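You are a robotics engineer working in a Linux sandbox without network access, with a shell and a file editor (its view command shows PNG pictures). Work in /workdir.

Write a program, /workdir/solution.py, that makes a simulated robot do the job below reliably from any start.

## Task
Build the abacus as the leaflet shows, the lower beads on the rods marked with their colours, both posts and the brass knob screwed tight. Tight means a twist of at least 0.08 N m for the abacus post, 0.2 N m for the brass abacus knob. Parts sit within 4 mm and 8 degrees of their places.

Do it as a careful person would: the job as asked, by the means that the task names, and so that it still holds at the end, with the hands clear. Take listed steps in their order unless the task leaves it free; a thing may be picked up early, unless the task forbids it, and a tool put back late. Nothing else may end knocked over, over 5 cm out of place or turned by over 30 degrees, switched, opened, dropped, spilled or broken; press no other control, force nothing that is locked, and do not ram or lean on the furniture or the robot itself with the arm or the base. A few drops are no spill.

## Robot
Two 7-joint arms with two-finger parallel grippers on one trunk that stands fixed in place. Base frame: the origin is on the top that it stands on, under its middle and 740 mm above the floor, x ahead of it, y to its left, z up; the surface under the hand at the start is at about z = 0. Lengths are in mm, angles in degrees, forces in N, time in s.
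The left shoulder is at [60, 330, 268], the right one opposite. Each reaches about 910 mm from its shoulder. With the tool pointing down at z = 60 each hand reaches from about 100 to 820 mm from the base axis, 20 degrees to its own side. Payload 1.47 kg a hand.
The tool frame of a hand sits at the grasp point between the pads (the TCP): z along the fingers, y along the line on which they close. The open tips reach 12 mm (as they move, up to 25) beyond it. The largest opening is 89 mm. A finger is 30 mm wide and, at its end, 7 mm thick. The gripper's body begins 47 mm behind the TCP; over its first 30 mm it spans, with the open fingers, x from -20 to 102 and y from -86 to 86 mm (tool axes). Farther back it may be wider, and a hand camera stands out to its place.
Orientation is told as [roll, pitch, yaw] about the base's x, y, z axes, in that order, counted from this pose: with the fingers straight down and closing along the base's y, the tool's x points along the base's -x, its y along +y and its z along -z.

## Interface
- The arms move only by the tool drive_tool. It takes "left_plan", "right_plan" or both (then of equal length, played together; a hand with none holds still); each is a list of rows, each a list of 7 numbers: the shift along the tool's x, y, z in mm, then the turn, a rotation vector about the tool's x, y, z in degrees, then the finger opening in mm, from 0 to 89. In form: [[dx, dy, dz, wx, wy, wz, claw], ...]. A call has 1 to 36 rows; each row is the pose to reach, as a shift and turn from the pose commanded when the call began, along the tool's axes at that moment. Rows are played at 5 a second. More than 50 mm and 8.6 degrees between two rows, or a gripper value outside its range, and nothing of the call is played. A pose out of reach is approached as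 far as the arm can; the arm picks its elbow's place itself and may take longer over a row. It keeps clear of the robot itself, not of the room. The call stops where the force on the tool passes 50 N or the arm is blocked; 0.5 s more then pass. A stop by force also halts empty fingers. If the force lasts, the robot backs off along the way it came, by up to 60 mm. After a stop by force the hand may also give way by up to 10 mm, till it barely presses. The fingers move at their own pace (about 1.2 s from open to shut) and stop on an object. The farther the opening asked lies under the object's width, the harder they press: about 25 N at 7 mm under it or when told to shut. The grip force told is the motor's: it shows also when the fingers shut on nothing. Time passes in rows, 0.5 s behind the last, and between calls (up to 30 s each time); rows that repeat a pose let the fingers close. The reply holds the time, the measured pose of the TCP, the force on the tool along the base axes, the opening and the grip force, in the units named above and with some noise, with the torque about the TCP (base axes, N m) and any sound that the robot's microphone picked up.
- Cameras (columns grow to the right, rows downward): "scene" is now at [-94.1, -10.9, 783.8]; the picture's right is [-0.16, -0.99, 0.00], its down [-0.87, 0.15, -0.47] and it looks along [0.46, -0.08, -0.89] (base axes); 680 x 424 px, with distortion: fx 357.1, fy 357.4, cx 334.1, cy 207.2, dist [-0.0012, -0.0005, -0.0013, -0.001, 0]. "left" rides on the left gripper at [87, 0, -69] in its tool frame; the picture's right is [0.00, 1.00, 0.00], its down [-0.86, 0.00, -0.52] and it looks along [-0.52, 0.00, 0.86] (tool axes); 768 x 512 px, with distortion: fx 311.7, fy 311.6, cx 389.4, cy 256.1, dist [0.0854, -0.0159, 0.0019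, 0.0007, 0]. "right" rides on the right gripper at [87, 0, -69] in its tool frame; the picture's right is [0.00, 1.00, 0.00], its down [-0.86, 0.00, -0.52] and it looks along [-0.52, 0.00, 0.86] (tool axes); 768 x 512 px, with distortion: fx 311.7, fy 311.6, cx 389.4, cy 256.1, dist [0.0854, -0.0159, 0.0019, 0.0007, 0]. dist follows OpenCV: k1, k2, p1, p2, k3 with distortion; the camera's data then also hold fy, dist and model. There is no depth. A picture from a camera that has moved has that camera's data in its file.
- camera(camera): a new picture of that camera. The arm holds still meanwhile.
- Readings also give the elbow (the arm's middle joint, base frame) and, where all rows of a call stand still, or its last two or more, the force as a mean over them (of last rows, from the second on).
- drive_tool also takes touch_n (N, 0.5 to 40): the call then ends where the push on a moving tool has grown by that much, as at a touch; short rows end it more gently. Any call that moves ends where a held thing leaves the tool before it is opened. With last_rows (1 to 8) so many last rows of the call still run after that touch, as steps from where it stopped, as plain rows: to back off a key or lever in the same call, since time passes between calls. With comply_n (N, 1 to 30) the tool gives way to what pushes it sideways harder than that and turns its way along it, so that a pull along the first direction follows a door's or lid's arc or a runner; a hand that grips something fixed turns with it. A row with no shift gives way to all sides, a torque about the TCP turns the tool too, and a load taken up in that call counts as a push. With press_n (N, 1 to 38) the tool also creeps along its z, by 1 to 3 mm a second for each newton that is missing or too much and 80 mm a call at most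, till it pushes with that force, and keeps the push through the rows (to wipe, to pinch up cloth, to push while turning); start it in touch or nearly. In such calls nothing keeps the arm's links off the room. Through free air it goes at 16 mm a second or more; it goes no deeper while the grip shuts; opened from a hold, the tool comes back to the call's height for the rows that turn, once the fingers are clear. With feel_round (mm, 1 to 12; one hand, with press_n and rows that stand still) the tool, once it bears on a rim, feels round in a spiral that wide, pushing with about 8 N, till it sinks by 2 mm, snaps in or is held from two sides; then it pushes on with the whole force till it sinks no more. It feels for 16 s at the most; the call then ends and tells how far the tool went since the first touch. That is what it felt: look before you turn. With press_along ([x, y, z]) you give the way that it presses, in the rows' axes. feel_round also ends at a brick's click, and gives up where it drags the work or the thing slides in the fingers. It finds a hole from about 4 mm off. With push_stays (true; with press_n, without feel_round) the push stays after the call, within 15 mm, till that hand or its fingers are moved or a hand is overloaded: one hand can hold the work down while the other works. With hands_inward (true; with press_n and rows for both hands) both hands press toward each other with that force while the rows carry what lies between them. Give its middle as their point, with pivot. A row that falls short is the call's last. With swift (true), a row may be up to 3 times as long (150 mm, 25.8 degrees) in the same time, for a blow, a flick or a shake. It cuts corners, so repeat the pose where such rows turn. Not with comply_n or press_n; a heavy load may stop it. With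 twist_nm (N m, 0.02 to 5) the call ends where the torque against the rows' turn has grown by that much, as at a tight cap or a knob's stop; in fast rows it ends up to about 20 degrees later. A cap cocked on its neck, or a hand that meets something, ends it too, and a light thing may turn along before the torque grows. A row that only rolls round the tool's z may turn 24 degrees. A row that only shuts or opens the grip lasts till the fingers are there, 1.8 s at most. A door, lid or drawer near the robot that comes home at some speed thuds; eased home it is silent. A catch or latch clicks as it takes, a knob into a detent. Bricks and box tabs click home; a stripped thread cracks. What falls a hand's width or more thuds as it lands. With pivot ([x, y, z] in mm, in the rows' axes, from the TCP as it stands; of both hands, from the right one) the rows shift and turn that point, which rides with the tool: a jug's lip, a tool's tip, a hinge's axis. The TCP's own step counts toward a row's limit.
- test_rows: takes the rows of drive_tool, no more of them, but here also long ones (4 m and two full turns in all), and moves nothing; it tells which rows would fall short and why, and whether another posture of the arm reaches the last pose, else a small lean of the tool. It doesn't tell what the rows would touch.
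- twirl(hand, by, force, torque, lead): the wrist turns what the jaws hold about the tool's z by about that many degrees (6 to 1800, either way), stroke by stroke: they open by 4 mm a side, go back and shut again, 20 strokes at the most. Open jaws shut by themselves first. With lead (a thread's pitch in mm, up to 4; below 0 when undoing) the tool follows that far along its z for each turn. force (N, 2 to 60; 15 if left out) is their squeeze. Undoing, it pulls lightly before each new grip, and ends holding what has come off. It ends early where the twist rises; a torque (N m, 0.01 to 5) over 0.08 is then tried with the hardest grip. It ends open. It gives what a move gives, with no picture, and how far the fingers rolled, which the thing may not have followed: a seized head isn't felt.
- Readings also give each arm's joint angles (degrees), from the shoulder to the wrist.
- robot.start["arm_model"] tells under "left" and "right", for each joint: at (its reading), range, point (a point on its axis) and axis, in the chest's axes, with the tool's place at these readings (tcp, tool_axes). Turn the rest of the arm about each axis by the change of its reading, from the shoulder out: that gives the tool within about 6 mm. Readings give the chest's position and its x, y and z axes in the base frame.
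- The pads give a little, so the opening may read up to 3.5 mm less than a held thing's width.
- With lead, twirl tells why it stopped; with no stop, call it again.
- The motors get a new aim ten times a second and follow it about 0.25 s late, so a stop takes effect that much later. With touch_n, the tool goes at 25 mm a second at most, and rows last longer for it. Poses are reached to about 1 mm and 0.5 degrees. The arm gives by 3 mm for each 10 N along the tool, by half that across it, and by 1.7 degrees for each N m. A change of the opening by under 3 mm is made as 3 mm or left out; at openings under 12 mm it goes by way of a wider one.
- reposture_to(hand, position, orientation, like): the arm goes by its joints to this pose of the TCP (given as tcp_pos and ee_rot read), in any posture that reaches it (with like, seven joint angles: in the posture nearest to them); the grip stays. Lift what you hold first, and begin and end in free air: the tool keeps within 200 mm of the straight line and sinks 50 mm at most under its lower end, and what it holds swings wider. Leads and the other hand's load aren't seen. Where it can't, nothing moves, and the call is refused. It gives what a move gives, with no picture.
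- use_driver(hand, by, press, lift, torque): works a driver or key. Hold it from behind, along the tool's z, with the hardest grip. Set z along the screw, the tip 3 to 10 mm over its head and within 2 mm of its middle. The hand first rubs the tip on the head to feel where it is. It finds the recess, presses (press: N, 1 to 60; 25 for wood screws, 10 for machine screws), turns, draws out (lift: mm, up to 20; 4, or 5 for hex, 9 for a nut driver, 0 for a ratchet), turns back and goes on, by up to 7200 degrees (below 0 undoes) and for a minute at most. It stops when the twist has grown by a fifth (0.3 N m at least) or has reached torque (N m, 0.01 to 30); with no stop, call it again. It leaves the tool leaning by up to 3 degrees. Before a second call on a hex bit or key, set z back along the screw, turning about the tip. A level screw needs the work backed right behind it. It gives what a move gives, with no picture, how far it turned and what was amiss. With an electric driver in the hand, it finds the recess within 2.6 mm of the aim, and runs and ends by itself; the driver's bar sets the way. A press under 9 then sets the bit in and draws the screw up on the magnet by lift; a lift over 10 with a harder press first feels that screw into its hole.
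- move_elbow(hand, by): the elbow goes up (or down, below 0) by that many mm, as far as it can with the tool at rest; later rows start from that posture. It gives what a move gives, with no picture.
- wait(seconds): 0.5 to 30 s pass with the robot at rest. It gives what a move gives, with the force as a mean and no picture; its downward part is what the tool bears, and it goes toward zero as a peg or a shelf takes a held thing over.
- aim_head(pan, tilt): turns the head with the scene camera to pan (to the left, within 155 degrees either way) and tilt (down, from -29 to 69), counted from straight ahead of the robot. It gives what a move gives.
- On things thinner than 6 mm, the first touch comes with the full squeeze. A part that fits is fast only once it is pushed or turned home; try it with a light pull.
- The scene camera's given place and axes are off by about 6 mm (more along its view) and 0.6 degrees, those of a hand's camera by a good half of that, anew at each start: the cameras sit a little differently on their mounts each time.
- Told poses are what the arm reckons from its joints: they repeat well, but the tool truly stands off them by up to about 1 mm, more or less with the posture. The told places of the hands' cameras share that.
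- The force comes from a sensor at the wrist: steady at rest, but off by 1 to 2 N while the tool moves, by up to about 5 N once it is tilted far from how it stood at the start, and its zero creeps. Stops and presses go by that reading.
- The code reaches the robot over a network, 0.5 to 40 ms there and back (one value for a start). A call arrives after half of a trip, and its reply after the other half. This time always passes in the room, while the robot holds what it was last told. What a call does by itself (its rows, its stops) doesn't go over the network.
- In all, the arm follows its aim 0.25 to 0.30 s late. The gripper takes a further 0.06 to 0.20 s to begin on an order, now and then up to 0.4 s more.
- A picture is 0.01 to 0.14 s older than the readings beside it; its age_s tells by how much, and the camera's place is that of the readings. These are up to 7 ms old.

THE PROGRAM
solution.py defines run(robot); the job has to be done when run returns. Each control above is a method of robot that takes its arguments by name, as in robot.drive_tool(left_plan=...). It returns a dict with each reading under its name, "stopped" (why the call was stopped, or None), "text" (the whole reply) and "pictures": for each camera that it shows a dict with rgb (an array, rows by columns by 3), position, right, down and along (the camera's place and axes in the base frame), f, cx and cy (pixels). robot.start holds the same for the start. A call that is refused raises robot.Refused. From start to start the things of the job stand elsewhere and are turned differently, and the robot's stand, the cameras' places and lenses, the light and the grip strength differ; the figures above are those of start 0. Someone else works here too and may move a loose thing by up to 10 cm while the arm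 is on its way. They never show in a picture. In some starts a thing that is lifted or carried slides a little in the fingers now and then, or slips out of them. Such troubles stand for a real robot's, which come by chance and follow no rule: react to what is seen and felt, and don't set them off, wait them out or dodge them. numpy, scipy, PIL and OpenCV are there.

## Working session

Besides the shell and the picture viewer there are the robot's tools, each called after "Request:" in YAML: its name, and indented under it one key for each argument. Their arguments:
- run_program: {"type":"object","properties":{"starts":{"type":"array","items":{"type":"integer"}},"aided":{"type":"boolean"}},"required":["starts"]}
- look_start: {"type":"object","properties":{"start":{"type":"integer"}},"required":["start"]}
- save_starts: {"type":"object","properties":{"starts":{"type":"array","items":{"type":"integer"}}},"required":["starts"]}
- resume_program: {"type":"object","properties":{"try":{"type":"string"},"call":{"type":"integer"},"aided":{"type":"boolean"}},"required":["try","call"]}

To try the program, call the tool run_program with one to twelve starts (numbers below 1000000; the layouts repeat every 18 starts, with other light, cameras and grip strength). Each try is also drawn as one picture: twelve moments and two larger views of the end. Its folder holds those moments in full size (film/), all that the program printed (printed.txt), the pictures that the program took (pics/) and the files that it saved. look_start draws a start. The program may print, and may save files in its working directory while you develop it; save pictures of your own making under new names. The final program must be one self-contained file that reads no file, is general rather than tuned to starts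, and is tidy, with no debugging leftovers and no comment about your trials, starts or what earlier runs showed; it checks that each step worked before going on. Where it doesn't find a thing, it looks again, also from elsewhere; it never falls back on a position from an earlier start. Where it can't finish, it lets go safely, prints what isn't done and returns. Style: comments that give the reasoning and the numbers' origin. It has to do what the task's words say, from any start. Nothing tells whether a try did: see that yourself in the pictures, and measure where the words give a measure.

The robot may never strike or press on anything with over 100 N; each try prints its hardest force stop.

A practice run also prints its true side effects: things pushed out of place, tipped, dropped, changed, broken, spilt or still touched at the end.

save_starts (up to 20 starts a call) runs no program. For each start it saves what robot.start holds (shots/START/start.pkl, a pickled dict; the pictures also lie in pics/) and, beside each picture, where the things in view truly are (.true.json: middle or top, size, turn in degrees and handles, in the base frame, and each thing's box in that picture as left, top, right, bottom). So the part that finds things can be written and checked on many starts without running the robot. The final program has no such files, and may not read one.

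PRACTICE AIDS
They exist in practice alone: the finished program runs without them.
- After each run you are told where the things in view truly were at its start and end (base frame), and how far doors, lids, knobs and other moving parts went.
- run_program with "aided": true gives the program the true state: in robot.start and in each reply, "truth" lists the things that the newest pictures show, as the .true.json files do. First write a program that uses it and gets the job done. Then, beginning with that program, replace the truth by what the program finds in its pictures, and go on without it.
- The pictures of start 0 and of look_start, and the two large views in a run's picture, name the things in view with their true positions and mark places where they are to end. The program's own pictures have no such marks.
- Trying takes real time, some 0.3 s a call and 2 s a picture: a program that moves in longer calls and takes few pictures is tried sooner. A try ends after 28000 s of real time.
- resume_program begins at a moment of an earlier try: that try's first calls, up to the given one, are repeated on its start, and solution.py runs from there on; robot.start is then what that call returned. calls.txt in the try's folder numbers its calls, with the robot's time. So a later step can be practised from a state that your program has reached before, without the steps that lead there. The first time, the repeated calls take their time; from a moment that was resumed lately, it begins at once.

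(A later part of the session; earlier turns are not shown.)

Request:
run_program:
  starts: [22,23,24,26,27,28,29,30,31,33,34,35]
  aided: true

```text
start 22: the program ran to its end; ended at 2311 s after 1289 calls; force stops 0; side effects: none; picture: runs/035_start22/film.png
truly, at the start (base frame, mm): toy abacus base middle [328.0, -121.0, 103.0], turned -164.0 degrees; green abacus bead middle [353.0, 81.0, 10.0], turned -5.0 degrees; green abacus bead middle [436.0, 63.0, 10.0], turned -40.0 degrees; green abacus bead middle [155.0, -323.0, 10.0], turned 129.0 degrees; green abacus bead middle [56.0, 78.0, 10.0], turned 5.0 degrees; yellow abacus bead middle [157.0, -218.0, 10.0], turned 73.0 degrees; yellow abacus bead middle [507.0, -160.0, 10.0], turned 86.0 degrees; yellow abacus bead middle [628.0, -344.0, 10.0], turned -18.0 degrees; yellow abacus bead middle [191.0, 191.0, 10.0], turned -169.0 degrees; blue abacus bead middle [409.0, -4.0, 10.0], turned -2.0 degrees; blue abacus bead middle [185.0, 50.0, 10.0], turned 28.0 degrees; blue abacus bead middle [495.0, -53.0, 10.0], turned -36.0 degrees; red abacus bead middle [242.0, -249.0, 10.0], turned 4.0 degrees; red abacus bead middle [526.0, 33.0, 10.0], turned 78.0 degrees; red abacus bead middle [373.0, 326.0, 10.0], turned 68.0 degrees; white abacus beam middle [473.0, 208.0, 6.0], turned 16.0 degrees
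truly, at the end (base frame, mm): toy abacus base middle [329.0, -122.0, 103.0], turned -164.0 degrees; green abacus bead middle [371.0, -109.0, 62.0], turned -159.0 degrees; green abacus bead middle [371.0, -109.0, 42.0], turned 22.0 degrees; green abacus bead middle [371.0, -109.0, 82.0], turned -125.0 degrees; green abacus bead middle [371.0, -109.0, 102.0], turned -14.0 degrees; yellow abacus bead middle [329.0, -122.0, 102.0], turned 177.0 degrees; yellow abacus bead middle [329.0, -122.0, 82.0], turned 46.0 degrees; yellow abacus bead middle [329.0, -122.0, 42.0], turned 82.0 degrees; yellow abacus bead middle [329.0, -122.0, 62.0], turned 10.0 degrees; blue abacus bead middle [287.0, -134.0, 42.0], turned 31.0 degrees; blue abacus bead middle [287.0, -134.0, 102.0], turned 29.0 degrees; blue abacus bead middle [287.0, -134.0, 82.0], turned -37.0 degrees; blue abacus bead middle [287.0, -134.0, 62.0], turned 57.0 degrees; red abacus bead middle [371.0, -109.0, 172.0], turned 123.0 degrees; red abacus bead middle [308.0, 5.0, 17.0], turned 31.0 degrees; red abacus bead middle [371.0, -108.0, 152.0], turned -71.0 degrees
394 Trying again: DEV DROP green 3 at [-54. -57.]
460 Trying another grip: no clear way for the right arm
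463 Trying another grip: no clear way for the right arm
466 Trying another grip: no clear way for the right arm
468 Trying another grip: no clear way for the right arm
471 Trying another grip: no clear way for the right arm
473 Trying another grip: no clear way for the right arm
476 Trying another grip: no clear way for the right arm
503 grasp green 0 [ 224 -325    0] lean 15 pic 36
557 Trying again: DEV DROP green 4 at [-40. -46.]
582 grasp green 0 [223 146   0] lean 32 pic 42
668 grasp green 0 [ 163 -185    0] lean 15 pic 50
748 Trying again: DEV DROP yellow 6 at [-49.  27.]
818 Trying again: DEV DROP yellow 7 at [  8. -62.]
912 grasp yellow 0 [192  46   0] lean 26 pic 75
1007 Trying again: DEV DROP blue 10 at [-23.  -6.]
1080 Trying again: DEV DROP blue 11 at [ 52. -35.]
1143 grasp blue 0 [257 267   0] lean 26 pic 98
1192 Trying again: DEV DROP blue 12 at [59. 33.]
1212 grasp blue 0 [ 52 -36  16] lean 32 pic 104
1288 grasp askew 58 [70 58  7] lean 32 pic 111
1430 Trying again: the red part does not go on
1463 Trying again: the red part does not go on
1516 Trying again: the red part is not on its seat
1556 Trying again: the red part is not on its seat
1618 Trying again: the red part is not on its seat
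2114 Trying again: no grip on a red part
2246 grasp askew 90 [-214  101    8] lean 32 pic 235
2298 grasp askew 91 [ -14 -127    8] lean 15 pic 239
2306 FAIL dev time pic 239
2306 Stopped: dev time. Not mounted: red, red, red, rail, knob.

start 23: the program ran to its end; ended at 1952 s after 1035 calls; force stops 0; side effects: none; picture: runs/035_start23/film.png
truly, at the start (base frame, mm): toy abacus base middle [297.0, -86.0, 103.0], turned -91.0 degrees; green abacus bead middle [180.0, -2.0, 10.0], turned 47.0 degrees; green abacus bead middle [118.0, -121.0, 10.0], turned 133.0 degrees; green abacus bead middle [203.0, -337.0, 10.0], turned -102.0 degrees; green abacus bead middle [435.0, -13.0, 10.0], turned 56.0 degrees; yellow abacus bead middle [163.0, -200.0, 10.0], turned 12.0 degrees; yellow abacus bead middle [386.0, -418.0, 10.0], turned 78.0 degrees; yellow abacus bead middle [347.0, 140.0, 10.0], turned -41.0 degrees; blue abacus bead middle [357.0, 78.0, 10.0], turned -78.0 degrees; blue abacus bead middle [135.0, -267.0, 10.0], turned 145.0 degrees; blue abacus bead middle [156.0, 195.0, 10.0], turned 118.0 degrees; blue abacus bead middle [87.0, 45.0, 10.0], turned -179.0 degrees; red abacus bead middle [477.0, -383.0, 10.0], turned 89.0 degrees; red abacus bead middle [257.0, 102.0, 10.0], turned 85.0 degrees; red abacus bead middle [251.0, 157.0, 10.0], turned -10.0 degrees; white abacus beam middle [426.0, -182.0, 6.0], turned 86.0 degrees
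truly, at the end (base frame, mm): toy abacus base middle [302.0, -88.0, 103.0], turned -95.0 degrees; green abacus bead middle [306.0, -43.0, 82.0], turned -173.0 degrees; green abacus bead middle [307.0, -44.0, 62.0], turned -176.0 degrees; green abacus bead middle [274.0, -62.0, 29.0], turned 147.0 degrees; green abacus bead middle [307.0, -44.0, 42.0], turned 65.0 degrees; yellow abacus bead middle [302.0, -88.0, 82.0], turned -46.0 degrees; yellow abacus bead middle [302.0, -87.0, 102.0], turned 68.0 degrees; yellow abacus bead middle [303.0, -88.0, 62.0], turned 127.0 degrees; yellow abacus bead middle [303.0, -88.0, 42.0], turned -53.0 degrees; blue abacus bead middle [298.0, -131.0, 42.0], turned -129.0 degrees; blue abacus bead middle [298.0, -131.0, 102.0], turned 66.0 degrees; blue abacus bead middle [298.0, -132.0, 62.0], turned 19.0 degrees; blue abacus bead middle [298.0, -132.0, 82.0], turned 19.0 degrees; red abacus bead middle [477.0, -383.0, 10.0], turned 89.0 degrees; red abacus bead middle [257.0, 102.0, 10.0], turned 85.0 degrees; red abacus bead middle [251.0, 157.0, 10.0], turned -10.0 degrees
91 Trying again: DEV DROP post 0 at [-67.   5.]
100 grasp post 0 [222 127   9] lean 0 pic 15
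292 grasp fallen 0 [-53 127   0] lean 0 pic 23
378 grasp fallen 0 [308 289   0] lean 50 pic 26
599 Trying again: DEV DROP green 3 at [ -74. -125.]
703 grasp green 0 [257 -75   0] lean 15 pic 45
754 Trying again: DEV DROP green 5 at [-22. -28.]
1030 FAIL no green part is to be found within reach pic 89
1231 Trying again: DEV DROP yellow 8 at [192. -13.]
1255 grasp yellow 0 [192 -12   0] lean 15 pic 114
1545 Trying again: DEV DROP blue 12 at [-24.  16.]
1605 Trying again: DEV DROP beam 13 at [25. 40.]
1946 FAIL no beam part is to be found within reach pic 202
1946 Stopped: no beam part is to be found within reach. Not mounted: beam, red, red, red, rail, knob.

start 24: the program ran to its end; ended at 1623 s after 918 calls; force stops 0; side effects: none; picture: runs/035_start24/film.png
truly, at the start (base frame, mm): toy abacus base middle [344.0, -197.0, 103.0], turned -88.0 degrees; green abacus bead middle [218.0, 40.0, 10.0], turned 148.0 degrees; green abacus bead middle [469.0, -95.0, 10.0], turned -148.0 degrees; green abacus bead middle [482.0, -351.0, 10.0], turned -16.0 degrees; green abacus bead middle [94.0, -2.0, 10.0], turned -37.0 degrees; yellow abacus bead middle [207.0, -341.0, 10.0], turned -118.0 degrees; yellow abacus bead middle [571.0, -523.0, 10.0], turned 50.0 degrees; yellow abacus bead middle [184.0, -100.0, 10.0], turned 120.0 degrees; yellow abacus bead middle [169.0, 115.0, 10.0], turned 62.0 degrees; blue abacus bead middle [236.0, -175.0, 10.0], turned -163.0 degrees; blue abacus bead middle [112.0, -188.0, 10.0], turned 129.0 degrees; blue abacus bead middle [286.0, -22.0, 10.0], turned 23.0 degrees; blue abacus bead middle [372.0, -5.0, 10.0], turned 85.0 degrees; red abacus bead middle [205.0, -577.0, 10.0], turned 61.0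 degrees; red abacus bead middle [294.0, 253.0, 10.0], turned -36.0 degrees; red abacus bead middle [305.0, 190.0, 10.0], turned 175.0 degrees
truly, at the end (base frame, mm): toy abacus base middle [344.0, -197.0, 103.0], turned -87.0 degrees; green abacus bead middle [342.0, -152.0, 42.0], turned 59.0 degrees; green abacus bead middle [342.0, -153.0, 62.0], turned -107.0 degrees; green abacus bead middle [342.0, -153.0, 82.0], turned -74.0 degrees; green abacus bead middle [342.0, -152.0, 102.0], turned -126.0 degrees; yellow abacus bead middle [344.0, -196.0, 82.0], turned -104.0 degrees; yellow abacus bead middle [344.0, -197.0, 102.0], turned 172.0 degrees; yellow abacus bead middle [344.0, -197.0, 62.0], turned 56.0 degrees; yellow abacus bead middle [343.0, -197.0, 42.0], turned -10.0 degrees; blue abacus bead middle [346.0, -241.0, 62.0], turned -165.0 degrees; blue abacus bead middle [346.0, -241.0, 102.0], turned 169.0 degrees; blue abacus bead middle [345.0, -241.0, 42.0], turned 105.0 degrees; blue abacus bead middle [346.0, -241.0, 82.0], turned -22.0 degrees; red abacus bead middle [346.0, -241.0, 152.0], turned 62.0 degrees; red abacus bead middle [344.0, -197.0, 152.0], turned -33.0 degrees; red abacus bead middle [342.0, -153.0, 152.0], turned -154.0 degrees
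368 Trying again: stopped (right hand): the held thing left the tool; the commanded pose is now the measured one
512 grasp green 0 [-205 -240    0] lean 26 pic 38
563 Trying again: DEV DROP green 5 at [-65.  -7.]
576 Trying another grip: no clear way for the right arm
591 grasp green 0 [  32 -321    0] lean 32 pic 44
633 Trying again: the fingers missed the green part
759 Trying again: DEV DROP yellow 8 at [43. 27.]
788 grasp yellow 0 [ 138 -144    0] lean 20 pic 66
864 grasp askew 90 [ -1 118   8] lean 0 pic 73
946 Trying again: DEV DROP blue 10 at [-87.  21.]
1019 Trying again: DEV DROP blue 11 at [27. 13.]
1118 grasp blue 0 [ -20 -231    0] lean 26 pic 98
1367 Trying again: DEV DROP knob 19 at [ 45. -18.]
1618 FAIL no knob part is to be found within reach pic 168
1618 Stopped: no knob part is to be found within reach. Not mounted: knob.

start 26: the program ran to its end; ended at 1827 s after 1028 calls; force stops 0; side effects: none; picture: runs/035_start26/film.png
truly, at the start (base frame, mm): toy abacus base middle [436.0, -206.0, 103.0], turned -94.0 degrees; green abacus bead middle [547.0, -232.0, 10.0], turned 116.0 degrees; green abacus bead middle [296.0, -306.0, 10.0], turned 138.0 degrees; green abacus bead middle [357.0, -53.0, 10.0], turned 96.0 degrees; yellow abacus bead middle [523.0, -585.0, 10.0], turned -21.0 degrees; yellow abacus bead middle [118.0, 58.0, 10.0], turned -67.0 degrees; blue abacus bead middle [273.0, -50.0, 10.0], turned -98.0 degrees; blue abacus bead middle [234.0, -255.0, 10.0], turned 175.0 degrees; blue abacus bead middle [319.0, 16.0, 10.0], turned 171.0 degrees; blue abacus bead middle [246.0, -110.0, 10.0], turned -6.0 degrees; red abacus bead middle [338.0, -175.0, 10.0], turned 30.0 degrees; red abacus bead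 middle [528.0, -47.0, 10.0], turned -5.0 degrees; red abacus bead middle [537.0, -157.0, 10.0], turned 153.0 degrees; white abacus beam middle [469.0, 67.0, 6.0], turned -92.0 degrees; black abacus rail middle [383.0, -526.0, 7.0], turned 99.0 degrees; abacus post middle [520.0, -460.0, 94.0], turned -90.0 degrees
truly, at the end (base frame, mm): toy abacus base middle [436.0, -205.0, 103.0], turned -93.0 degrees; green abacus bead middle [439.0, -161.0, 102.0], turned -166.0 degrees; green abacus bead middle [438.0, -161.0, 62.0], turned 178.0 degrees; green abacus bead middle [438.0, -161.0, 82.0], turned 104.0 degrees; green abacus bead middle [439.0, -162.0, 42.0], turned -22.0 degrees; yellow abacus bead middle [436.0, -205.0, 42.0], turned -1.0 degrees; yellow abacus bead middle [436.0, -205.0, 62.0], turned -120.0 degrees; yellow abacus bead middle [436.0, -205.0, 82.0], turned 113.0 degrees; yellow abacus bead middle [436.0, -205.0, 102.0], turned 177.0 degrees; blue abacus bead middle [433.0, -250.0, 42.0], turned -171.0 degrees; blue abacus bead middle [434.0, -250.0, 82.0], turned 163.0 degrees; blue abacus bead middle [434.0, -249.0, 62.0], turned 40.0 degrees; blue abacus bead middle [433.0, -249.0, 102.0], turned -13.0 degrees; red abacus bead middle [434.0, -249.0, 152.0], turned -6.0 degrees; red abacus bead middle [439.0, -162.0, 152.0], turned 8.0 degrees; red abacus bead middle [436.0, -205.0, 152.0], turned 124.0 degrees
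431 Trying again: DEV DROP green 4 at [-11.  58.]
460 grasp green 0 [ 269 -215    0] lean 15 pic 35
537 grasp askew 33 [-13  62   3] lean 35 pic 42
589 Trying again: DEV DROP green 5 at [-146.  -28.]
682 Trying again: DEV DROP yellow 7 at [-115. -160.]
723 grasp yellow 0 [ 180 -170    0] lean 15 pic 60
804 grasp yellow 0 [ 203 -245    0] lean 26 pic 68
876 grasp askew 45 [-123 -172    6] lean 15 pic 75
960 Trying again: DEV DROP blue 10 at [ 25. -10.]
1040 Trying again: DEV DROP blue 11 at [ 28. -24.]
1117 Trying again: DEV DROP blue 12 at [ 33. -32.]
1229 grasp blue 0 [  74 -286    0] lean 26 pic 106
1343 Trying again: DEV DROP red 15 at [-40. -22.]
1445 grasp askew 27 [-51 -35  20] lean 32 pic 128
1454 Trying again: the fingers missed the red part
1475 grasp red 0 [-45 -35  16] lean 32 pic 131
1588 Trying again: DEV DROP knob 19 at [52. -7.]
1822 FAIL no knob part is to be found within reach pic 183
1822 Stopped: no knob part is to be found within reach. Not mounted: knob.

start 27: the program ran to its end; ended at 2308 s after 1150 calls; force stops 0; side effects: none; picture: runs/035_start27/film.png
truly, at the start (base frame, mm): toy abacus base middle [456.0, 389.0, 103.0], turned 180.0 degrees; green abacus bead middle [544.0, 211.0, 10.0], turned -62.0 degrees; green abacus bead middle [230.0, 217.0, 10.0], turned -163.0 degrees; green abacus bead middle [327.0, 174.0, 10.0], turned 90.0 degrees; green abacus bead middle [308.0, 513.0, 10.0], turned 116.0 degrees; yellow abacus bead middle [393.0, -231.0, 10.0], turned 169.0 degrees; yellow abacus bead middle [96.0, -57.0, 10.0], turned 31.0 degrees; yellow abacus bead middle [289.0, 70.0, 10.0], turned -68.0 degrees; yellow abacus bead middle [215.0, 294.0, 10.0], turned -127.0 degrees; blue abacus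 bead middle [525.0, 53.0, 10.0], turned -1.0 degrees; blue abacus bead middle [474.0, 248.0, 10.0], turned 86.0 degrees; blue abacus bead middle [396.0, 201.0, 10.0], turned -9.0 degrees; red abacus bead middle [148.0, 48.0, 10.0], turned -23.0 degrees; red abacus bead middle [418.0, 588.0, 10.0], turned 157.0 degrees; red abacus bead middle [225.0, 557.0, 10.0], turned 144.0 degrees; white abacus beam middle [522.0, 613.0, 6.0], turned 115.0 degrees
truly, at the end (base frame, mm): toy abacus base middle [456.0, 389.0, 103.0], turned 180.0 degrees; green abacus bead middle [500.0, 390.0, 82.0], turned 164.0 degrees; green abacus bead middle [500.0, 388.0, 102.0], turned 54.0 degrees; green abacus bead middle [500.0, 389.0, 62.0], turned 118.0 degrees; green abacus bead middle [500.0, 389.0, 42.0], turned 18.0 degrees; yellow abacus bead middle [457.0, 389.0, 62.0], turned -80.0 degrees; yellow abacus bead middle [456.0, 389.0, 102.0], turned 40.0 degrees; yellow abacus bead middle [456.0, 389.0, 42.0], turned 104.0 degrees; yellow abacus bead middle [456.0, 390.0, 82.0], turned -8.0 degrees; blue abacus bead middle [412.0, 390.0, 82.0], turned -39.0 degrees; blue abacus bead middle [412.0, 389.0, 62.0], turned -166.0 degrees; blue abacus bead middle [412.0, 389.0, 42.0], turned 158.0 degrees; blue abacus bead middle [576.0, 336.0, 11.0], turned 89.0 degrees; red abacus bead middle [148.0, 48.0, 10.0], turned -23.0 degrees; red abacus bead middle [418.0, 588.0, 10.0], turned 157.0 degrees; red abacus bead middle [225.0, 557.0, 10.0], turned 144.0 degrees
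118 Trying again: DEV DROP post 0 at [-78.  67.]
126 grasp post 0 [-64 461   9] lean 0 pic 19
329 grasp fallen 0 [33 81  0] lean 0 pic 29
391 grasp fallen 0 [ 77 353   0] lean 50 pic 32
565 Trying again: the fingers missed the green part
642 Trying again: DEV DROP green 3 at [-59.  58.]
769 Trying again: DEV DROP green 4 at [-39.  18.]
793 grasp green 0 [-122  235    0] lean 35 pic 56
884 grasp askew 90 [368 218   8] lean 26 pic 64
942 Trying again: DEV DROP green 5 at [-33.  32.]
1193 Trying again: DEV DROP yellow 9 at [25. 44.]
1266 Trying again: DEV DROP blue 10 at [16. 78.]
1344 Trying again: DEV DROP blue 11 at [52. 66.]
1400 grasp blue 0 [323 -19   0] lean 26 pic 118
2140 Trying again: no grip on a blue part
2305 FAIL dev time pic 230
2305 Stopped: dev time. Not mounted: blue, beam, red, red, red, rail, knob.

start 28: the program ran to its end; ended at 630 s after 289 calls; force stops 0; side effects: none; picture: runs/035_start28/film.png
truly, at the start (base frame, mm): toy abacus base middle [417.0, 26.0, 103.0], turned -85.0 degrees; green abacus bead middle [232.0, 293.0, 10.0], turned -24.0 degrees; green abacus bead middle [122.0, 125.0, 10.0], turned 169.0 degrees; green abacus bead middle [305.0, -366.0, 10.0], turned -146.0 degrees; green abacus bead middle [304.0, 252.0, 10.0], turned -34.0 degrees; yellow abacus bead middle [520.0, -91.0, 10.0], turned 60.0 degrees; yellow abacus bead middle [186.0, 141.0, 10.0], turned -23.0 degrees; yellow abacus bead middle [62.0, -207.0, 10.0], turned -19.0 degrees; yellow abacus bead middle [257.0, 411.0, 10.0], turned -60.0 degrees; blue abacus bead middle [420.0, 296.0, 10.0], turned -160.0 degrees; blue abacus bead middle [300.0, -288.0, 10.0], turned -156.0 degrees; blue abacus bead middle [443.0,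 406.0, 10.0], turned 97.0 degrees; blue abacus bead middle [142.0, 228.0, 10.0], turned 179.0 degrees; red abacus bead middle [210.0, -83.0, 10.0], turned 105.0 degrees; red abacus bead middle [311.0, 1.0, 10.0], turned 8.0 degrees; red abacus bead middle [516.0, 138.0, 10.0], turned -129.0 degrees
truly, at the end (base frame, mm): toy abacus base middle [416.0, 26.0, 103.0], turned -84.0 degrees; green abacus bead middle [232.0, 293.0, 10.0], turned -24.0 degrees; green abacus bead middle [122.0, 125.0, 10.0], turned 169.0 degrees; green abacus bead middle [305.0, -366.0, 10.0], turned -146.0 degrees; green abacus bead middle [304.0, 252.0, 10.0], turned -34.0 degrees; yellow abacus bead middle [520.0, -91.0, 10.0], turned 60.0 degrees; yellow abacus bead middle [186.0, 141.0, 10.0], turned -23.0 degrees; yellow abacus bead middle [62.0, -207.0, 10.0], turned -19.0 degrees; yellow abacus bead middle [257.0, 411.0, 10.0], turned -60.0 degrees; blue abacus bead middle [420.0, 296.0, 10.0], turned -160.0 degrees; blue abacus bead middle [300.0, -288.0, 10.0], turned -156.0 degrees; blue abacus bead middle [443.0, 406.0, 10.0], turned 97.0 degrees; blue abacus bead middle [142.0, 228.0, 10.0], turned 179.0 degrees; red abacus bead middle [210.0, -83.0, 10.0], turned 105.0 degrees; red abacus bead middle [311.0, 1.0, 10.0], turned 8.0 degrees; red abacus bead middle [516.0, 138.0, 10.0], turned -129.0 degrees
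92 Trying again: DEV DROP post 0 at [-40.  10.]
100 grasp post 0 [304  76   9] lean 0 pic 15
361 grasp fallen 17 [-48 129  20] lean 17 pic 26
414 grasp fallen 0 [322 175   0] lean 50 pic 28
625 FAIL the post neither gets tight nor comes off pic 30
625 Stopped: the post neither gets tight nor comes off. Not mounted: post, green, green, green, green, yellow, yel

start 29: the program ran to its end; ended at 1609 s after 912 calls; force stops 0; side effects: none; picture: runs/035_start29/film.png
truly, at the start (base frame, mm): toy abacus base middle [410.0, -80.0, 103.0], turned -90.0 degrees; green abacus bead middle [545.0, 43.0, 10.0], turned -4.0 degrees; green abacus bead middle [535.0, 239.0, 10.0], turned -81.0 degrees; green abacus bead middle [321.0, -409.0, 10.0], turned 152.0 degrees; green abacus bead middle [327.0, -114.0, 10.0], turned 21.0 degrees; yellow abacus bead middle [507.0, -257.0, 10.0], turned -27.0 degrees; yellow abacus bead middle [473.0, -504.0, 10.0], turned 49.0 degrees; yellow abacus bead middle [183.0, -334.0, 10.0], turned -101.0 degrees; yellow abacus bead middle [174.0, 111.0, 10.0], turned 115.0 degrees; blue abacus bead middle [315.0, 70.0, 10.0], turned 128.0 degrees; blue abacus bead middle [227.0, -95.0, 10.0], turned -156.0 degrees; blue abacus bead middle [319.0, 264.0, 10.0], turned -106.0 degrees; blue abacus bead middle [469.0, 324.0, 10.0], turned -66.0 degrees; red abacus bead middle [242.0, 40.0, 10.0], turned -68.0 degrees; red abacus bead middle [371.0, 144.0, 10.0], turned 17.0 degrees; red abacus bead middle [547.0, 149.0, 10.0], turned 133.0 degrees
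truly, at the end (base frame, mm): toy abacus base middle [409.0, -80.0, 103.0], turned -90.0 degrees; green abacus bead middle [410.0, -36.0, 62.0], turned 76.0 degrees; green abacus bead middle [409.0, -37.0, 42.0], turned 166.0 degrees; green abacus bead middle [409.0, -36.0, 82.0], turned -110.0 degrees; green abacus bead middle [409.0, -36.0, 102.0], turned -167.0 degrees; yellow abacus bead middle [409.0, -80.0, 42.0], turned -14.0 degrees; yellow abacus bead middle [409.0, -81.0, 82.0], turned -162.0 degrees; yellow abacus bead middle [410.0, -80.0, 102.0], turned -89.0 degrees; yellow abacus bead middle [409.0, -80.0, 62.0], turned 21.0 degrees; blue abacus bead middle [410.0, -124.0, 82.0], turned 177.0 degrees; blue abacus bead middle [410.0, -124.0, 42.0], turned 126.0 degrees; blue abacus bead middle [410.0, -124.0, 102.0], turned -23.0 degrees; blue abacus bead middle [410.0, -124.0, 62.0], turned 151.0 degrees; red abacus bead middle [30.0, -261.0, 17.0], turned -144.0 degrees; red abacus bead middle [409.0, -36.0, 152.0], turned -73.0 degrees; red abacus bead middle [410.0, -81.0, 152.0], turned 46.0 degrees
366 Trying again: DEV DROP green 2 at [-13.  -8.]
452 Trying again: DEV DROP green 3 at [-32. -14.]
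512 grasp askew 57 [  31 -158    7] lean 20 pic 36
600 Trying another grip: no clear way for the left arm
602 Trying another grip: no clear way for the left arm
604 Trying another grip: no clear way for the left arm
623 grasp green 0 [  57 -385    0] lean 15 pic 45
851 Trying again: DEV DROP blue 10 at [-119.  -79.]
972 Trying again: DEV DROP blue 12 at [-15. -14.]
1114 Trying again: DEV DROP red 15 at [-68. -54.]
1479 FAIL no red part is to be found within reach pic 150
1504 Trying again: DEV DROP rail 17 at [46. -1.]
1603 knob went on
1605 The abacus is built.

start 30: the program ran to its end; ended at 2088 s after 1060 calls; force stops 0; side effects: none; picture: runs/035_start30/film.png
truly, at the start (base frame, mm): toy abacus base middle [410.0, -80.0, 103.0], turned -90.0 degrees; green abacus bead middle [535.0, -140.0, 10.0], turned 175.0 degrees; green abacus bead middle [354.0, 202.0, 10.0], turned -17.0 degrees; green abacus bead middle [407.0, -404.0, 10.0], turned 106.0 degrees; green abacus bead middle [177.0, 263.0, 10.0], turned -91.0 degrees; yellow abacus bead middle [295.0, -155.0, 10.0], turned 4.0 degrees; yellow abacus bead middle [205.0, -427.0, 10.0], turned 81.0 degrees; yellow abacus bead middle [218.0, -173.0, 10.0], turned -172.0 degrees; yellow abacus bead middle [545.0, 166.0, 10.0], turned 82.0 degrees; blue abacus bead middle [429.0, 114.0, 10.0], turned 19.0 degrees; blue abacus bead middle [316.0, -310.0, 10.0], turned 63.0 degrees; blue abacus bead middle [170.0, 164.0, 10.0], turned 172.0 degrees; blue abacus bead middle [327.0, 49.0, 10.0], turned 21.0 degrees; red abacus bead middle [447.0, -237.0, 10.0], turned 169.0 degrees; red abacus bead middle [341.0, 292.0, 10.0], turned 41.0 degrees; red abacus bead middle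 [265.0, 309.0, 10.0], turned 98.0 degrees
truly, at the end (base frame, mm): toy abacus base middle [410.0, -80.0, 103.0], turned -90.0 degrees; green abacus bead middle [569.0, -72.0, 10.0], turned -78.0 degrees; green abacus bead middle [410.0, -36.0, 62.0], turned -18.0 degrees; green abacus bead middle [410.0, -36.0, 42.0], turned 107.0 degrees; green abacus bead middle [409.0, -37.0, 82.0], turned -169.0 degrees; yellow abacus bead middle [410.0, -80.0, 62.0], turned 8.0 degrees; yellow abacus bead middle [409.0, -80.0, 102.0], turned -119.0 degrees; yellow abacus bead middle [410.0, -80.0, 42.0], turned -79.0 degrees; yellow abacus bead middle [410.0, -80.0, 82.0], turned 13.0 degrees; blue abacus bead middle [410.0, -124.0, 62.0], turned -30.0 degrees; blue abacus bead middle [410.0, -124.0, 102.0], turned -142.0 degrees; blue abacus bead middle [410.0, -124.0, 82.0], turned 75.0 degrees; blue abacus bead middle [410.0, -124.0, 42.0], turned 36.0 degrees; red abacus bead middle [580.0, 14.0, 13.0], turned -103.0 degrees; red abacus bead middle [410.0, -37.0, 172.0], turned 8.0 degrees; red abacus bead middle [410.0, -37.0, 152.0], turned 50.0 degrees
85 Trying again: stopped (right hand): the held thing left the tool; the commanded pose is now the measured one
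92 grasp post 0 [230 110   9] lean 0 pic 15
306 grasp fallen 0 [ 41 109   0] lean 0 pic 26
376 grasp fallen 0 [441  91   0] lean 50 pic 29
555 Trying again: DEV DROP green 2 at [-100.  -13.]
637 Trying again: DEV DROP green 3 at [-15.  37.]
702 grasp green 0 [-344 -233    0] lean 26 pic 47
716 Trying again: stopped in row 4 (right hand): the held thing left the tool; the commanded pose is now the measured one
750 Trying again: DEV DROP green 4 at [-87.  -3.]
1122 FAIL no green part is to be found within reach pic 95
1146 Trying again: DEV DROP yellow 5 at [ 27. -42.]
1230 Trying again: DEV DROP yellow 6 at [-32. -57.]
1329 grasp yellow 0 [ 347 -206    0] lean 15 pic 115
1444 Trying again: DEV DROP blue 10 at [ 92. -24.]
1544 Trying again: DEV DROP blue 12 at [ 66. -46.]
1586 grasp askew 90 [   8 -303    8] lean 0 pic 145
1725 Trying again: DEV DROP red 14 at [19. 11.]
1791 Trying again: DEV DROP red 15 at [-43.  -8.]
2082 FAIL no red part is to be found within reach pic 207
2082 Stopped: no red part is to be found within reach. Not mounted: red, red, rail, knob.

start 31: the program ran to its end; ended at 2303 s after 1100 calls; force stops 0; side effects: none; picture: runs/035_start31/film.png
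truly, at the start (base frame, mm): toy abacus base middle [344.0, -90.0, 103.0], turned -80.0 degrees; green abacus bead middle [120.0, -180.0, 10.0], turned 81.0 degrees; green abacus bead middle [42.0, -125.0, 10.0], turned -60.0 degrees; green abacus bead middle [380.0, -302.0, 10.0], turned 179.0 degrees; green abacus bead middle [85.0, 30.0, 10.0], turned 123.0 degrees; yellow abacus bead middle [55.0, -247.0, 10.0], turned 58.0 degrees; yellow abacus bead middle [222.0, 187.0, 10.0], turned 14.0 degrees; blue abacus bead middle [147.0, 135.0, 10.0], turned -14.0 degrees; blue abacus bead middle [219.0, 311.0, 10.0], turned -133.0 degrees; blue abacus bead middle [242.0, -115.0, 10.0], turned -171.0 degrees; red abacus bead middle [170.0, -103.0, 10.0], turned -137.0 degrees; red abacus bead middle [38.0, 133.0, 10.0], turned 126.0 degrees; red abacus bead middle [150.0, 62.0, 10.0], turned 153.0 degrees; white abacus beam middle [369.0, 137.0, 6.0], turned 98.0 degrees; black abacus rail middle [287.0, -341.0, 7.0], turned -90.0 degrees; abacus post middle [370.0, -360.0, 94.0], turned -90.0 degrees
truly, at the end (base frame, mm): toy abacus base middle [343.0, -90.0, 103.0], turned -80.0 degrees; green abacus bead middle [336.0, -47.0, 82.0], turned 113.0 degrees; green abacus bead middle [335.0, -47.0, 62.0], turned 59.0 degrees; green abacus bead middle [336.0, -47.0, 42.0], turned -180.0 degrees; green abacus bead middle [335.0, -47.0, 102.0], turned 114.0 degrees; yellow abacus bead middle [343.0, -90.0, 102.0], turned -24.0 degrees; yellow abacus bead middle [343.0, -89.0, 82.0], turned -13.0 degrees; yellow abacus bead middle [343.0, -89.0, 62.0], turned 23.0 degrees; yellow abacus bead middle [343.0, -90.0, 42.0], turned 42.0 degrees; blue abacus bead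 middle [133.0, 287.0, 17.0], turned 111.0 degrees; blue abacus bead middle [309.0, -232.0, 13.0], turned -151.0 degrees; blue abacus bead middle [352.0, -133.0, 62.0], turned -160.0 degrees; blue abacus bead middle [351.0, -133.0, 42.0], turned 144.0 degrees; red abacus bead middle [170.0, -103.0, 10.0], turned -137.0 degrees; red abacus bead middle [38.0, 133.0, 10.0], turned 126.0 degrees; red abacus bead middle [150.0, 62.0, 10.0], turned 153.0 degrees
496 Trying again: DEV DROP green 4 at [ -72. -114.]
555 grasp green 0 [-164 -233    0] lean 32 pic 42
611 Trying again: DEV DROP green 5 at [-79. -13.]
645 grasp green 0 [ 143 -238    0] lean 32 pic 50
835 Trying again: DEV DROP yellow 8 at [ 44. -13.]
858 grasp yellow 0 [ 101 -311    0] lean 32 pic 72
932 grasp askew 28 [129  -7   3] lean 20 pic 79
941 Trying again: the fingers missed the yellow part
968 grasp askew 34 [127 -10   4] lean 50 pic 82
979 Trying again: the fingers missed the yellow part
1002 grasp yellow 0 [129   3   0] lean 50 pic 85
1087 Trying again: DEV DROP blue 10 at [ -4. -24.]
1161 Trying again: DEV DROP blue 11 at [21. -2.]
1226 grasp blue 0 [ 328 -319    0] lean 26 pic 106
1274 Trying again: DEV DROP blue 12 at [102. -28.]
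2047 Trying again: no grip on a blue part
2303 FAIL dev time pic 215
2303 Stopped: dev time. Not mounted: blue, blue, beam, red, red, red, rail, knob.

start 33: the program ran to its end; ended at 1608 s after 953 calls; force stops 0; side effects: sb green1 on the floor; sb knob on the floor; picture: runs/035_start33/film.png
truly, at the start (base frame, mm): toy abacus base middle [388.0, -242.0, 103.0], turned 28.0 degrees; green abacus bead middle [403.0, -8.0, 10.0], turned 104.0 degrees; green abacus bead middle [327.0, -86.0, 10.0], turned 20.0 degrees; green abacus bead middle [451.0, -415.0, 10.0], turned -172.0 degrees; green abacus bead middle [348.0, 148.0, 10.0], turned 52.0 degrees; yellow abacus bead middle [166.0, -587.0, 10.0], turned 24.0 degrees; yellow abacus bead middle [230.0, -197.0, 10.0], turned -115.0 degrees; yellow abacus bead middle [221.0, -396.0, 10.0], turned 39.0 degrees; yellow abacus bead middle [401.0, -89.0, 10.0], turned 8.0 degrees; blue abacus bead middle [511.0, 178.0, 10.0], turned -18.0 degrees; blue abacus bead middle [431.0, -481.0, 10.0], turned 104.0 degrees; blue abacus bead middle [471.0, -17.0, 10.0], turned 11.0 degrees; blue abacus bead middle [229.0, -62.0, 10.0], turned 3.0 degrees; red abacus bead middle [238.0, -463.0, 10.0], turned -164.0 degrees; red abacus bead middle [255.0, 159.0, 10.0], turned -29.0 degrees; red abacus bead middle [335.0, 79.0, 10.0], turned 67.0 degrees
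truly, at the end (base frame, mm): toy abacus base middle [388.0, -242.0, 103.0], turned 28.0 degrees; green abacus bead middle [349.0, -262.0, 42.0], turned 60.0 degrees; green abacus bead middle [349.0, -263.0, 82.0], turned 7.0 degrees; green abacus bead middle [349.0, -262.0, 62.0], turned -12.0 degrees; yellow abacus bead middle [388.0, -242.0, 82.0], turned 38.0 degrees; yellow abacus bead middle [388.0, -242.0, 62.0], turned -142.0 degrees; yellow abacus bead middle [388.0, -242.0, 102.0], turned 125.0 degrees; yellow abacus bead middle [389.0, -242.0, 42.0], turned 36.0 degrees; blue abacus bead middle [427.0, -221.0, 82.0], turned 19.0 degrees; blue abacus bead middle [427.0, -221.0, 42.0], turned -157.0 degrees; blue abacus bead middle [427.0, -221.0, 102.0], turned -146.0 degrees; blue abacus bead middle [427.0, -221.0, 62.0], turned 29.0 degrees; red abacus bead middle [427.0, -221.0, 152.0], turned 37.0 degrees; red abacus bead middle [349.0, -263.0, 152.0], turned -61.0 degrees; red abacus bead middle [387.0, -242.0, 152.0], turned 21.0 degrees; white abacus beam middle [388.0, -242.0, 136.0], turned -152.0 degrees
369 Trying again: DEV DROP green 2 at [ 79. 145.]
443 Trying again: DEV DROP green 3 at [-44. -12.]
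774 FAIL no green part is to be found within reach pic 78
988 Trying again: DEV DROP blue 10 at [57. 15.]
1244 Trying again: DEV DROP red 16 at [ 21. -10.]
1302 Trying again: DEV DROP rail 17 at [ -9. -56.]
1377 Trying again: DEV DROP knob 18 at [-15.  46.]
1603 FAIL no knob part is to be found within reach pic 189
1603 Stopped: no knob part is to be found within reach. Not mounted: knob.

start 34: the program ran to its end; ended at 2306 s after 1322 calls; force stops 0; side effects: sb green3 on the floor; picture: runs/035_start34/film.png
truly, at the start (base frame, mm): toy abacus base middle [416.0, -31.0, 103.0], turned 92.0 degrees; green abacus bead middle [317.0, 8.0, 10.0], turned -175.0 degrees; green abacus bead middle [528.0, 301.0, 10.0], turned 111.0 degrees; green abacus bead middle [312.0, 61.0, 10.0], turned 179.0 degrees; green abacus bead middle [226.0, 318.0, 10.0], turned -149.0 degrees; yellow abacus bead middle [566.0, -318.0, 10.0], turned -88.0 degrees; yellow abacus bead middle [310.0, -58.0, 10.0], turned 157.0 degrees; yellow abacus bead middle [542.0, -155.0, 10.0], turned 23.0 degrees; yellow abacus bead middle [371.0, 213.0, 10.0], turned -55.0 degrees; blue abacus bead middle [237.0, 193.0, 10.0], turned -34.0 degrees; blue abacus bead middle [527.0, 52.0, 10.0], turned -169.0 degrees; blue abacus bead middle [453.0, 169.0, 10.0], turned 28.0 degrees; blue abacus bead middle [257.0, 5.0, 10.0], turned -11.0 degrees; red abacus bead middle [239.0, -282.0, 10.0], turned 65.0 degrees; red abacus bead middle [155.0, 52.0, 10.0], turned -149.0 degrees; red abacus bead middle [353.0, 404.0, 10.0], turned 26.0 degrees
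truly, at the end (base frame, mm): toy abacus base middle [415.0, -30.0, 103.0], turned 92.0 degrees; green abacus bead middle [417.0, -74.0, 42.0], turned -100.0 degrees; green abacus bead middle [417.0, -74.0, 62.0], turned 52.0 degrees; green abacus bead middle [417.0, -74.0, 82.0], turned 127.0 degrees; yellow abacus bead middle [415.0, -30.0, 62.0], turned -12.0 degrees; yellow abacus bead middle [416.0, -31.0, 102.0], turned -9.0 degrees; yellow abacus bead middle [415.0, -31.0, 82.0], turned -21.0 degrees; yellow abacus bead middle [416.0, -31.0, 42.0], turned -61.0 degrees; blue abacus bead middle [414.0, 14.0, 102.0], turned 78.0 degrees; blue abacus bead middle [414.0, 13.0, 82.0], turned 106.0 degrees; blue abacus bead middle [414.0, 14.0, 42.0], turned 57.0 degrees; blue abacus bead middle [414.0, 14.0, 62.0], turned -93.0 degrees; red abacus bead middle [415.0, -30.0, 152.0], turned 56.0 degrees; red abacus bead middle [417.0, -74.0, 152.0], turned -129.0 degrees; red abacus bead middle [409.0, 11.0, 195.0], turned 30.0 degrees; white abacus beam middle [416.0, -30.0, 136.0], turned 92.0 degrees
368 Trying again: DEV DROP green 2 at [-33.   8.]
755 FAIL no green part is to be found within reach pic 75
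836 Trying again: DEV DROP yellow 7 at [-16.  66.]
901 Trying again: DEV DROP yellow 8 at [-12.  53.]
1002 Trying again: DEV DROP blue 10 at [73. 28.]
1142 Trying again: DEV DROP beam 13 at [44. -7.]
1230 Trying again: DEV DROP red 15 at [41.  4.]
1626 Trying again: no grip on a red part
2235 Trying again: no grip on a red part
2302 FAIL dev time pic 302
2302 Stopped: dev time. Not mounted: red, rail, knob.

start 35: the program ran to its end; ended at 320 s after 230 calls; force stops 0; side effects: none; picture: runs/035_start35/film.png
truly, at the start (base frame, mm): toy abacus base middle [423.0, 152.0, 103.0], turned -83.0 degrees; green abacus bead middle [265.0, 400.0, 10.0], turned 65.0 degrees; green abacus bead middle [180.0, 42.0, 10.0], turned 126.0 degrees; green abacus bead middle [537.0, -48.0, 10.0], turned -9.0 degrees; green abacus bead middle [311.0, 252.0, 10.0], turned -90.0 degrees; yellow abacus bead middle [315.0, -42.0, 10.0], turned -156.0 degrees; yellow abacus bead middle [110.0, -99.0, 10.0], turned -40.0 degrees; yellow abacus bead middle [303.0, 109.0, 10.0], turned -54.0 degrees; yellow abacus bead middle [345.0, 317.0, 10.0], turned 16.0 degrees; blue abacus bead middle [226.0, 118.0, 10.0], turned 162.0 degrees; blue abacus bead middle [543.0, 125.0, 10.0], turned 88.0 degrees; blue abacus bead middle [147.0, 238.0, 10.0], turned -112.0 degrees; red abacus bead middle [87.0, 14.0, 10.0], turned -14.0 degrees; red abacus bead middle [428.0, 573.0, 10.0], turned -157.0 degrees; white abacus beam middle [461.0, 404.0, 6.0], turned 44.0 degrees; black abacus rail middle [299.0, -306.0, 7.0], turned 38.0 degrees
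truly, at the end (base frame, mm): toy abacus base middle [423.0, 152.0, 103.0], turned -83.0 degrees; green abacus bead middle [265.0, 400.0, 10.0], turned 65.0 degrees; green abacus bead middle [180.0, 42.0, 10.0], turned 126.0 degrees; green abacus bead middle [537.0, -48.0, 10.0], turned -9.0 degrees; green abacus bead middle [311.0, 252.0, 10.0], turned -90.0 degrees; yellow abacus bead middle [315.0, -42.0, 10.0], turned -156.0 degrees; yellow abacus bead middle [110.0, -99.0, 10.0], turned -40.0 degrees; yellow abacus bead middle [303.0, 109.0, 10.0], turned -54.0 degrees; yellow abacus bead middle [345.0, 317.0, 10.0], turned 16.0 degrees; blue abacus bead middle [226.0, 118.0, 10.0], turned 162.0 degrees; blue abacus bead middle [543.0, 125.0, 10.0], turned 88.0 degrees; blue abacus bead middle [147.0, 238.0, 10.0], turned -112.0 degrees; blue abacus bead middle [165.0, 476.0, 10.0], turned 117.0 degrees; red abacus bead middle [87.0, 14.0, 10.0], turned -14.0 degrees; red abacus bead middle [428.0, 573.0, 10.0], turned -157.0 degrees; white abacus beam middle [461.0, 404.0, 6.0], turned 44.0 degrees
106 Trying again: DEV DROP post 0 at [-53.   5.]
114 grasp post 0 [330  57   9] lean 0 pic 18
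315 FAIL the post neither gets tight nor comes off pic 22
315 Stopped: the post neither gets tight nor comes off. Not mounted: post, post, green, green, green, green, yello
```

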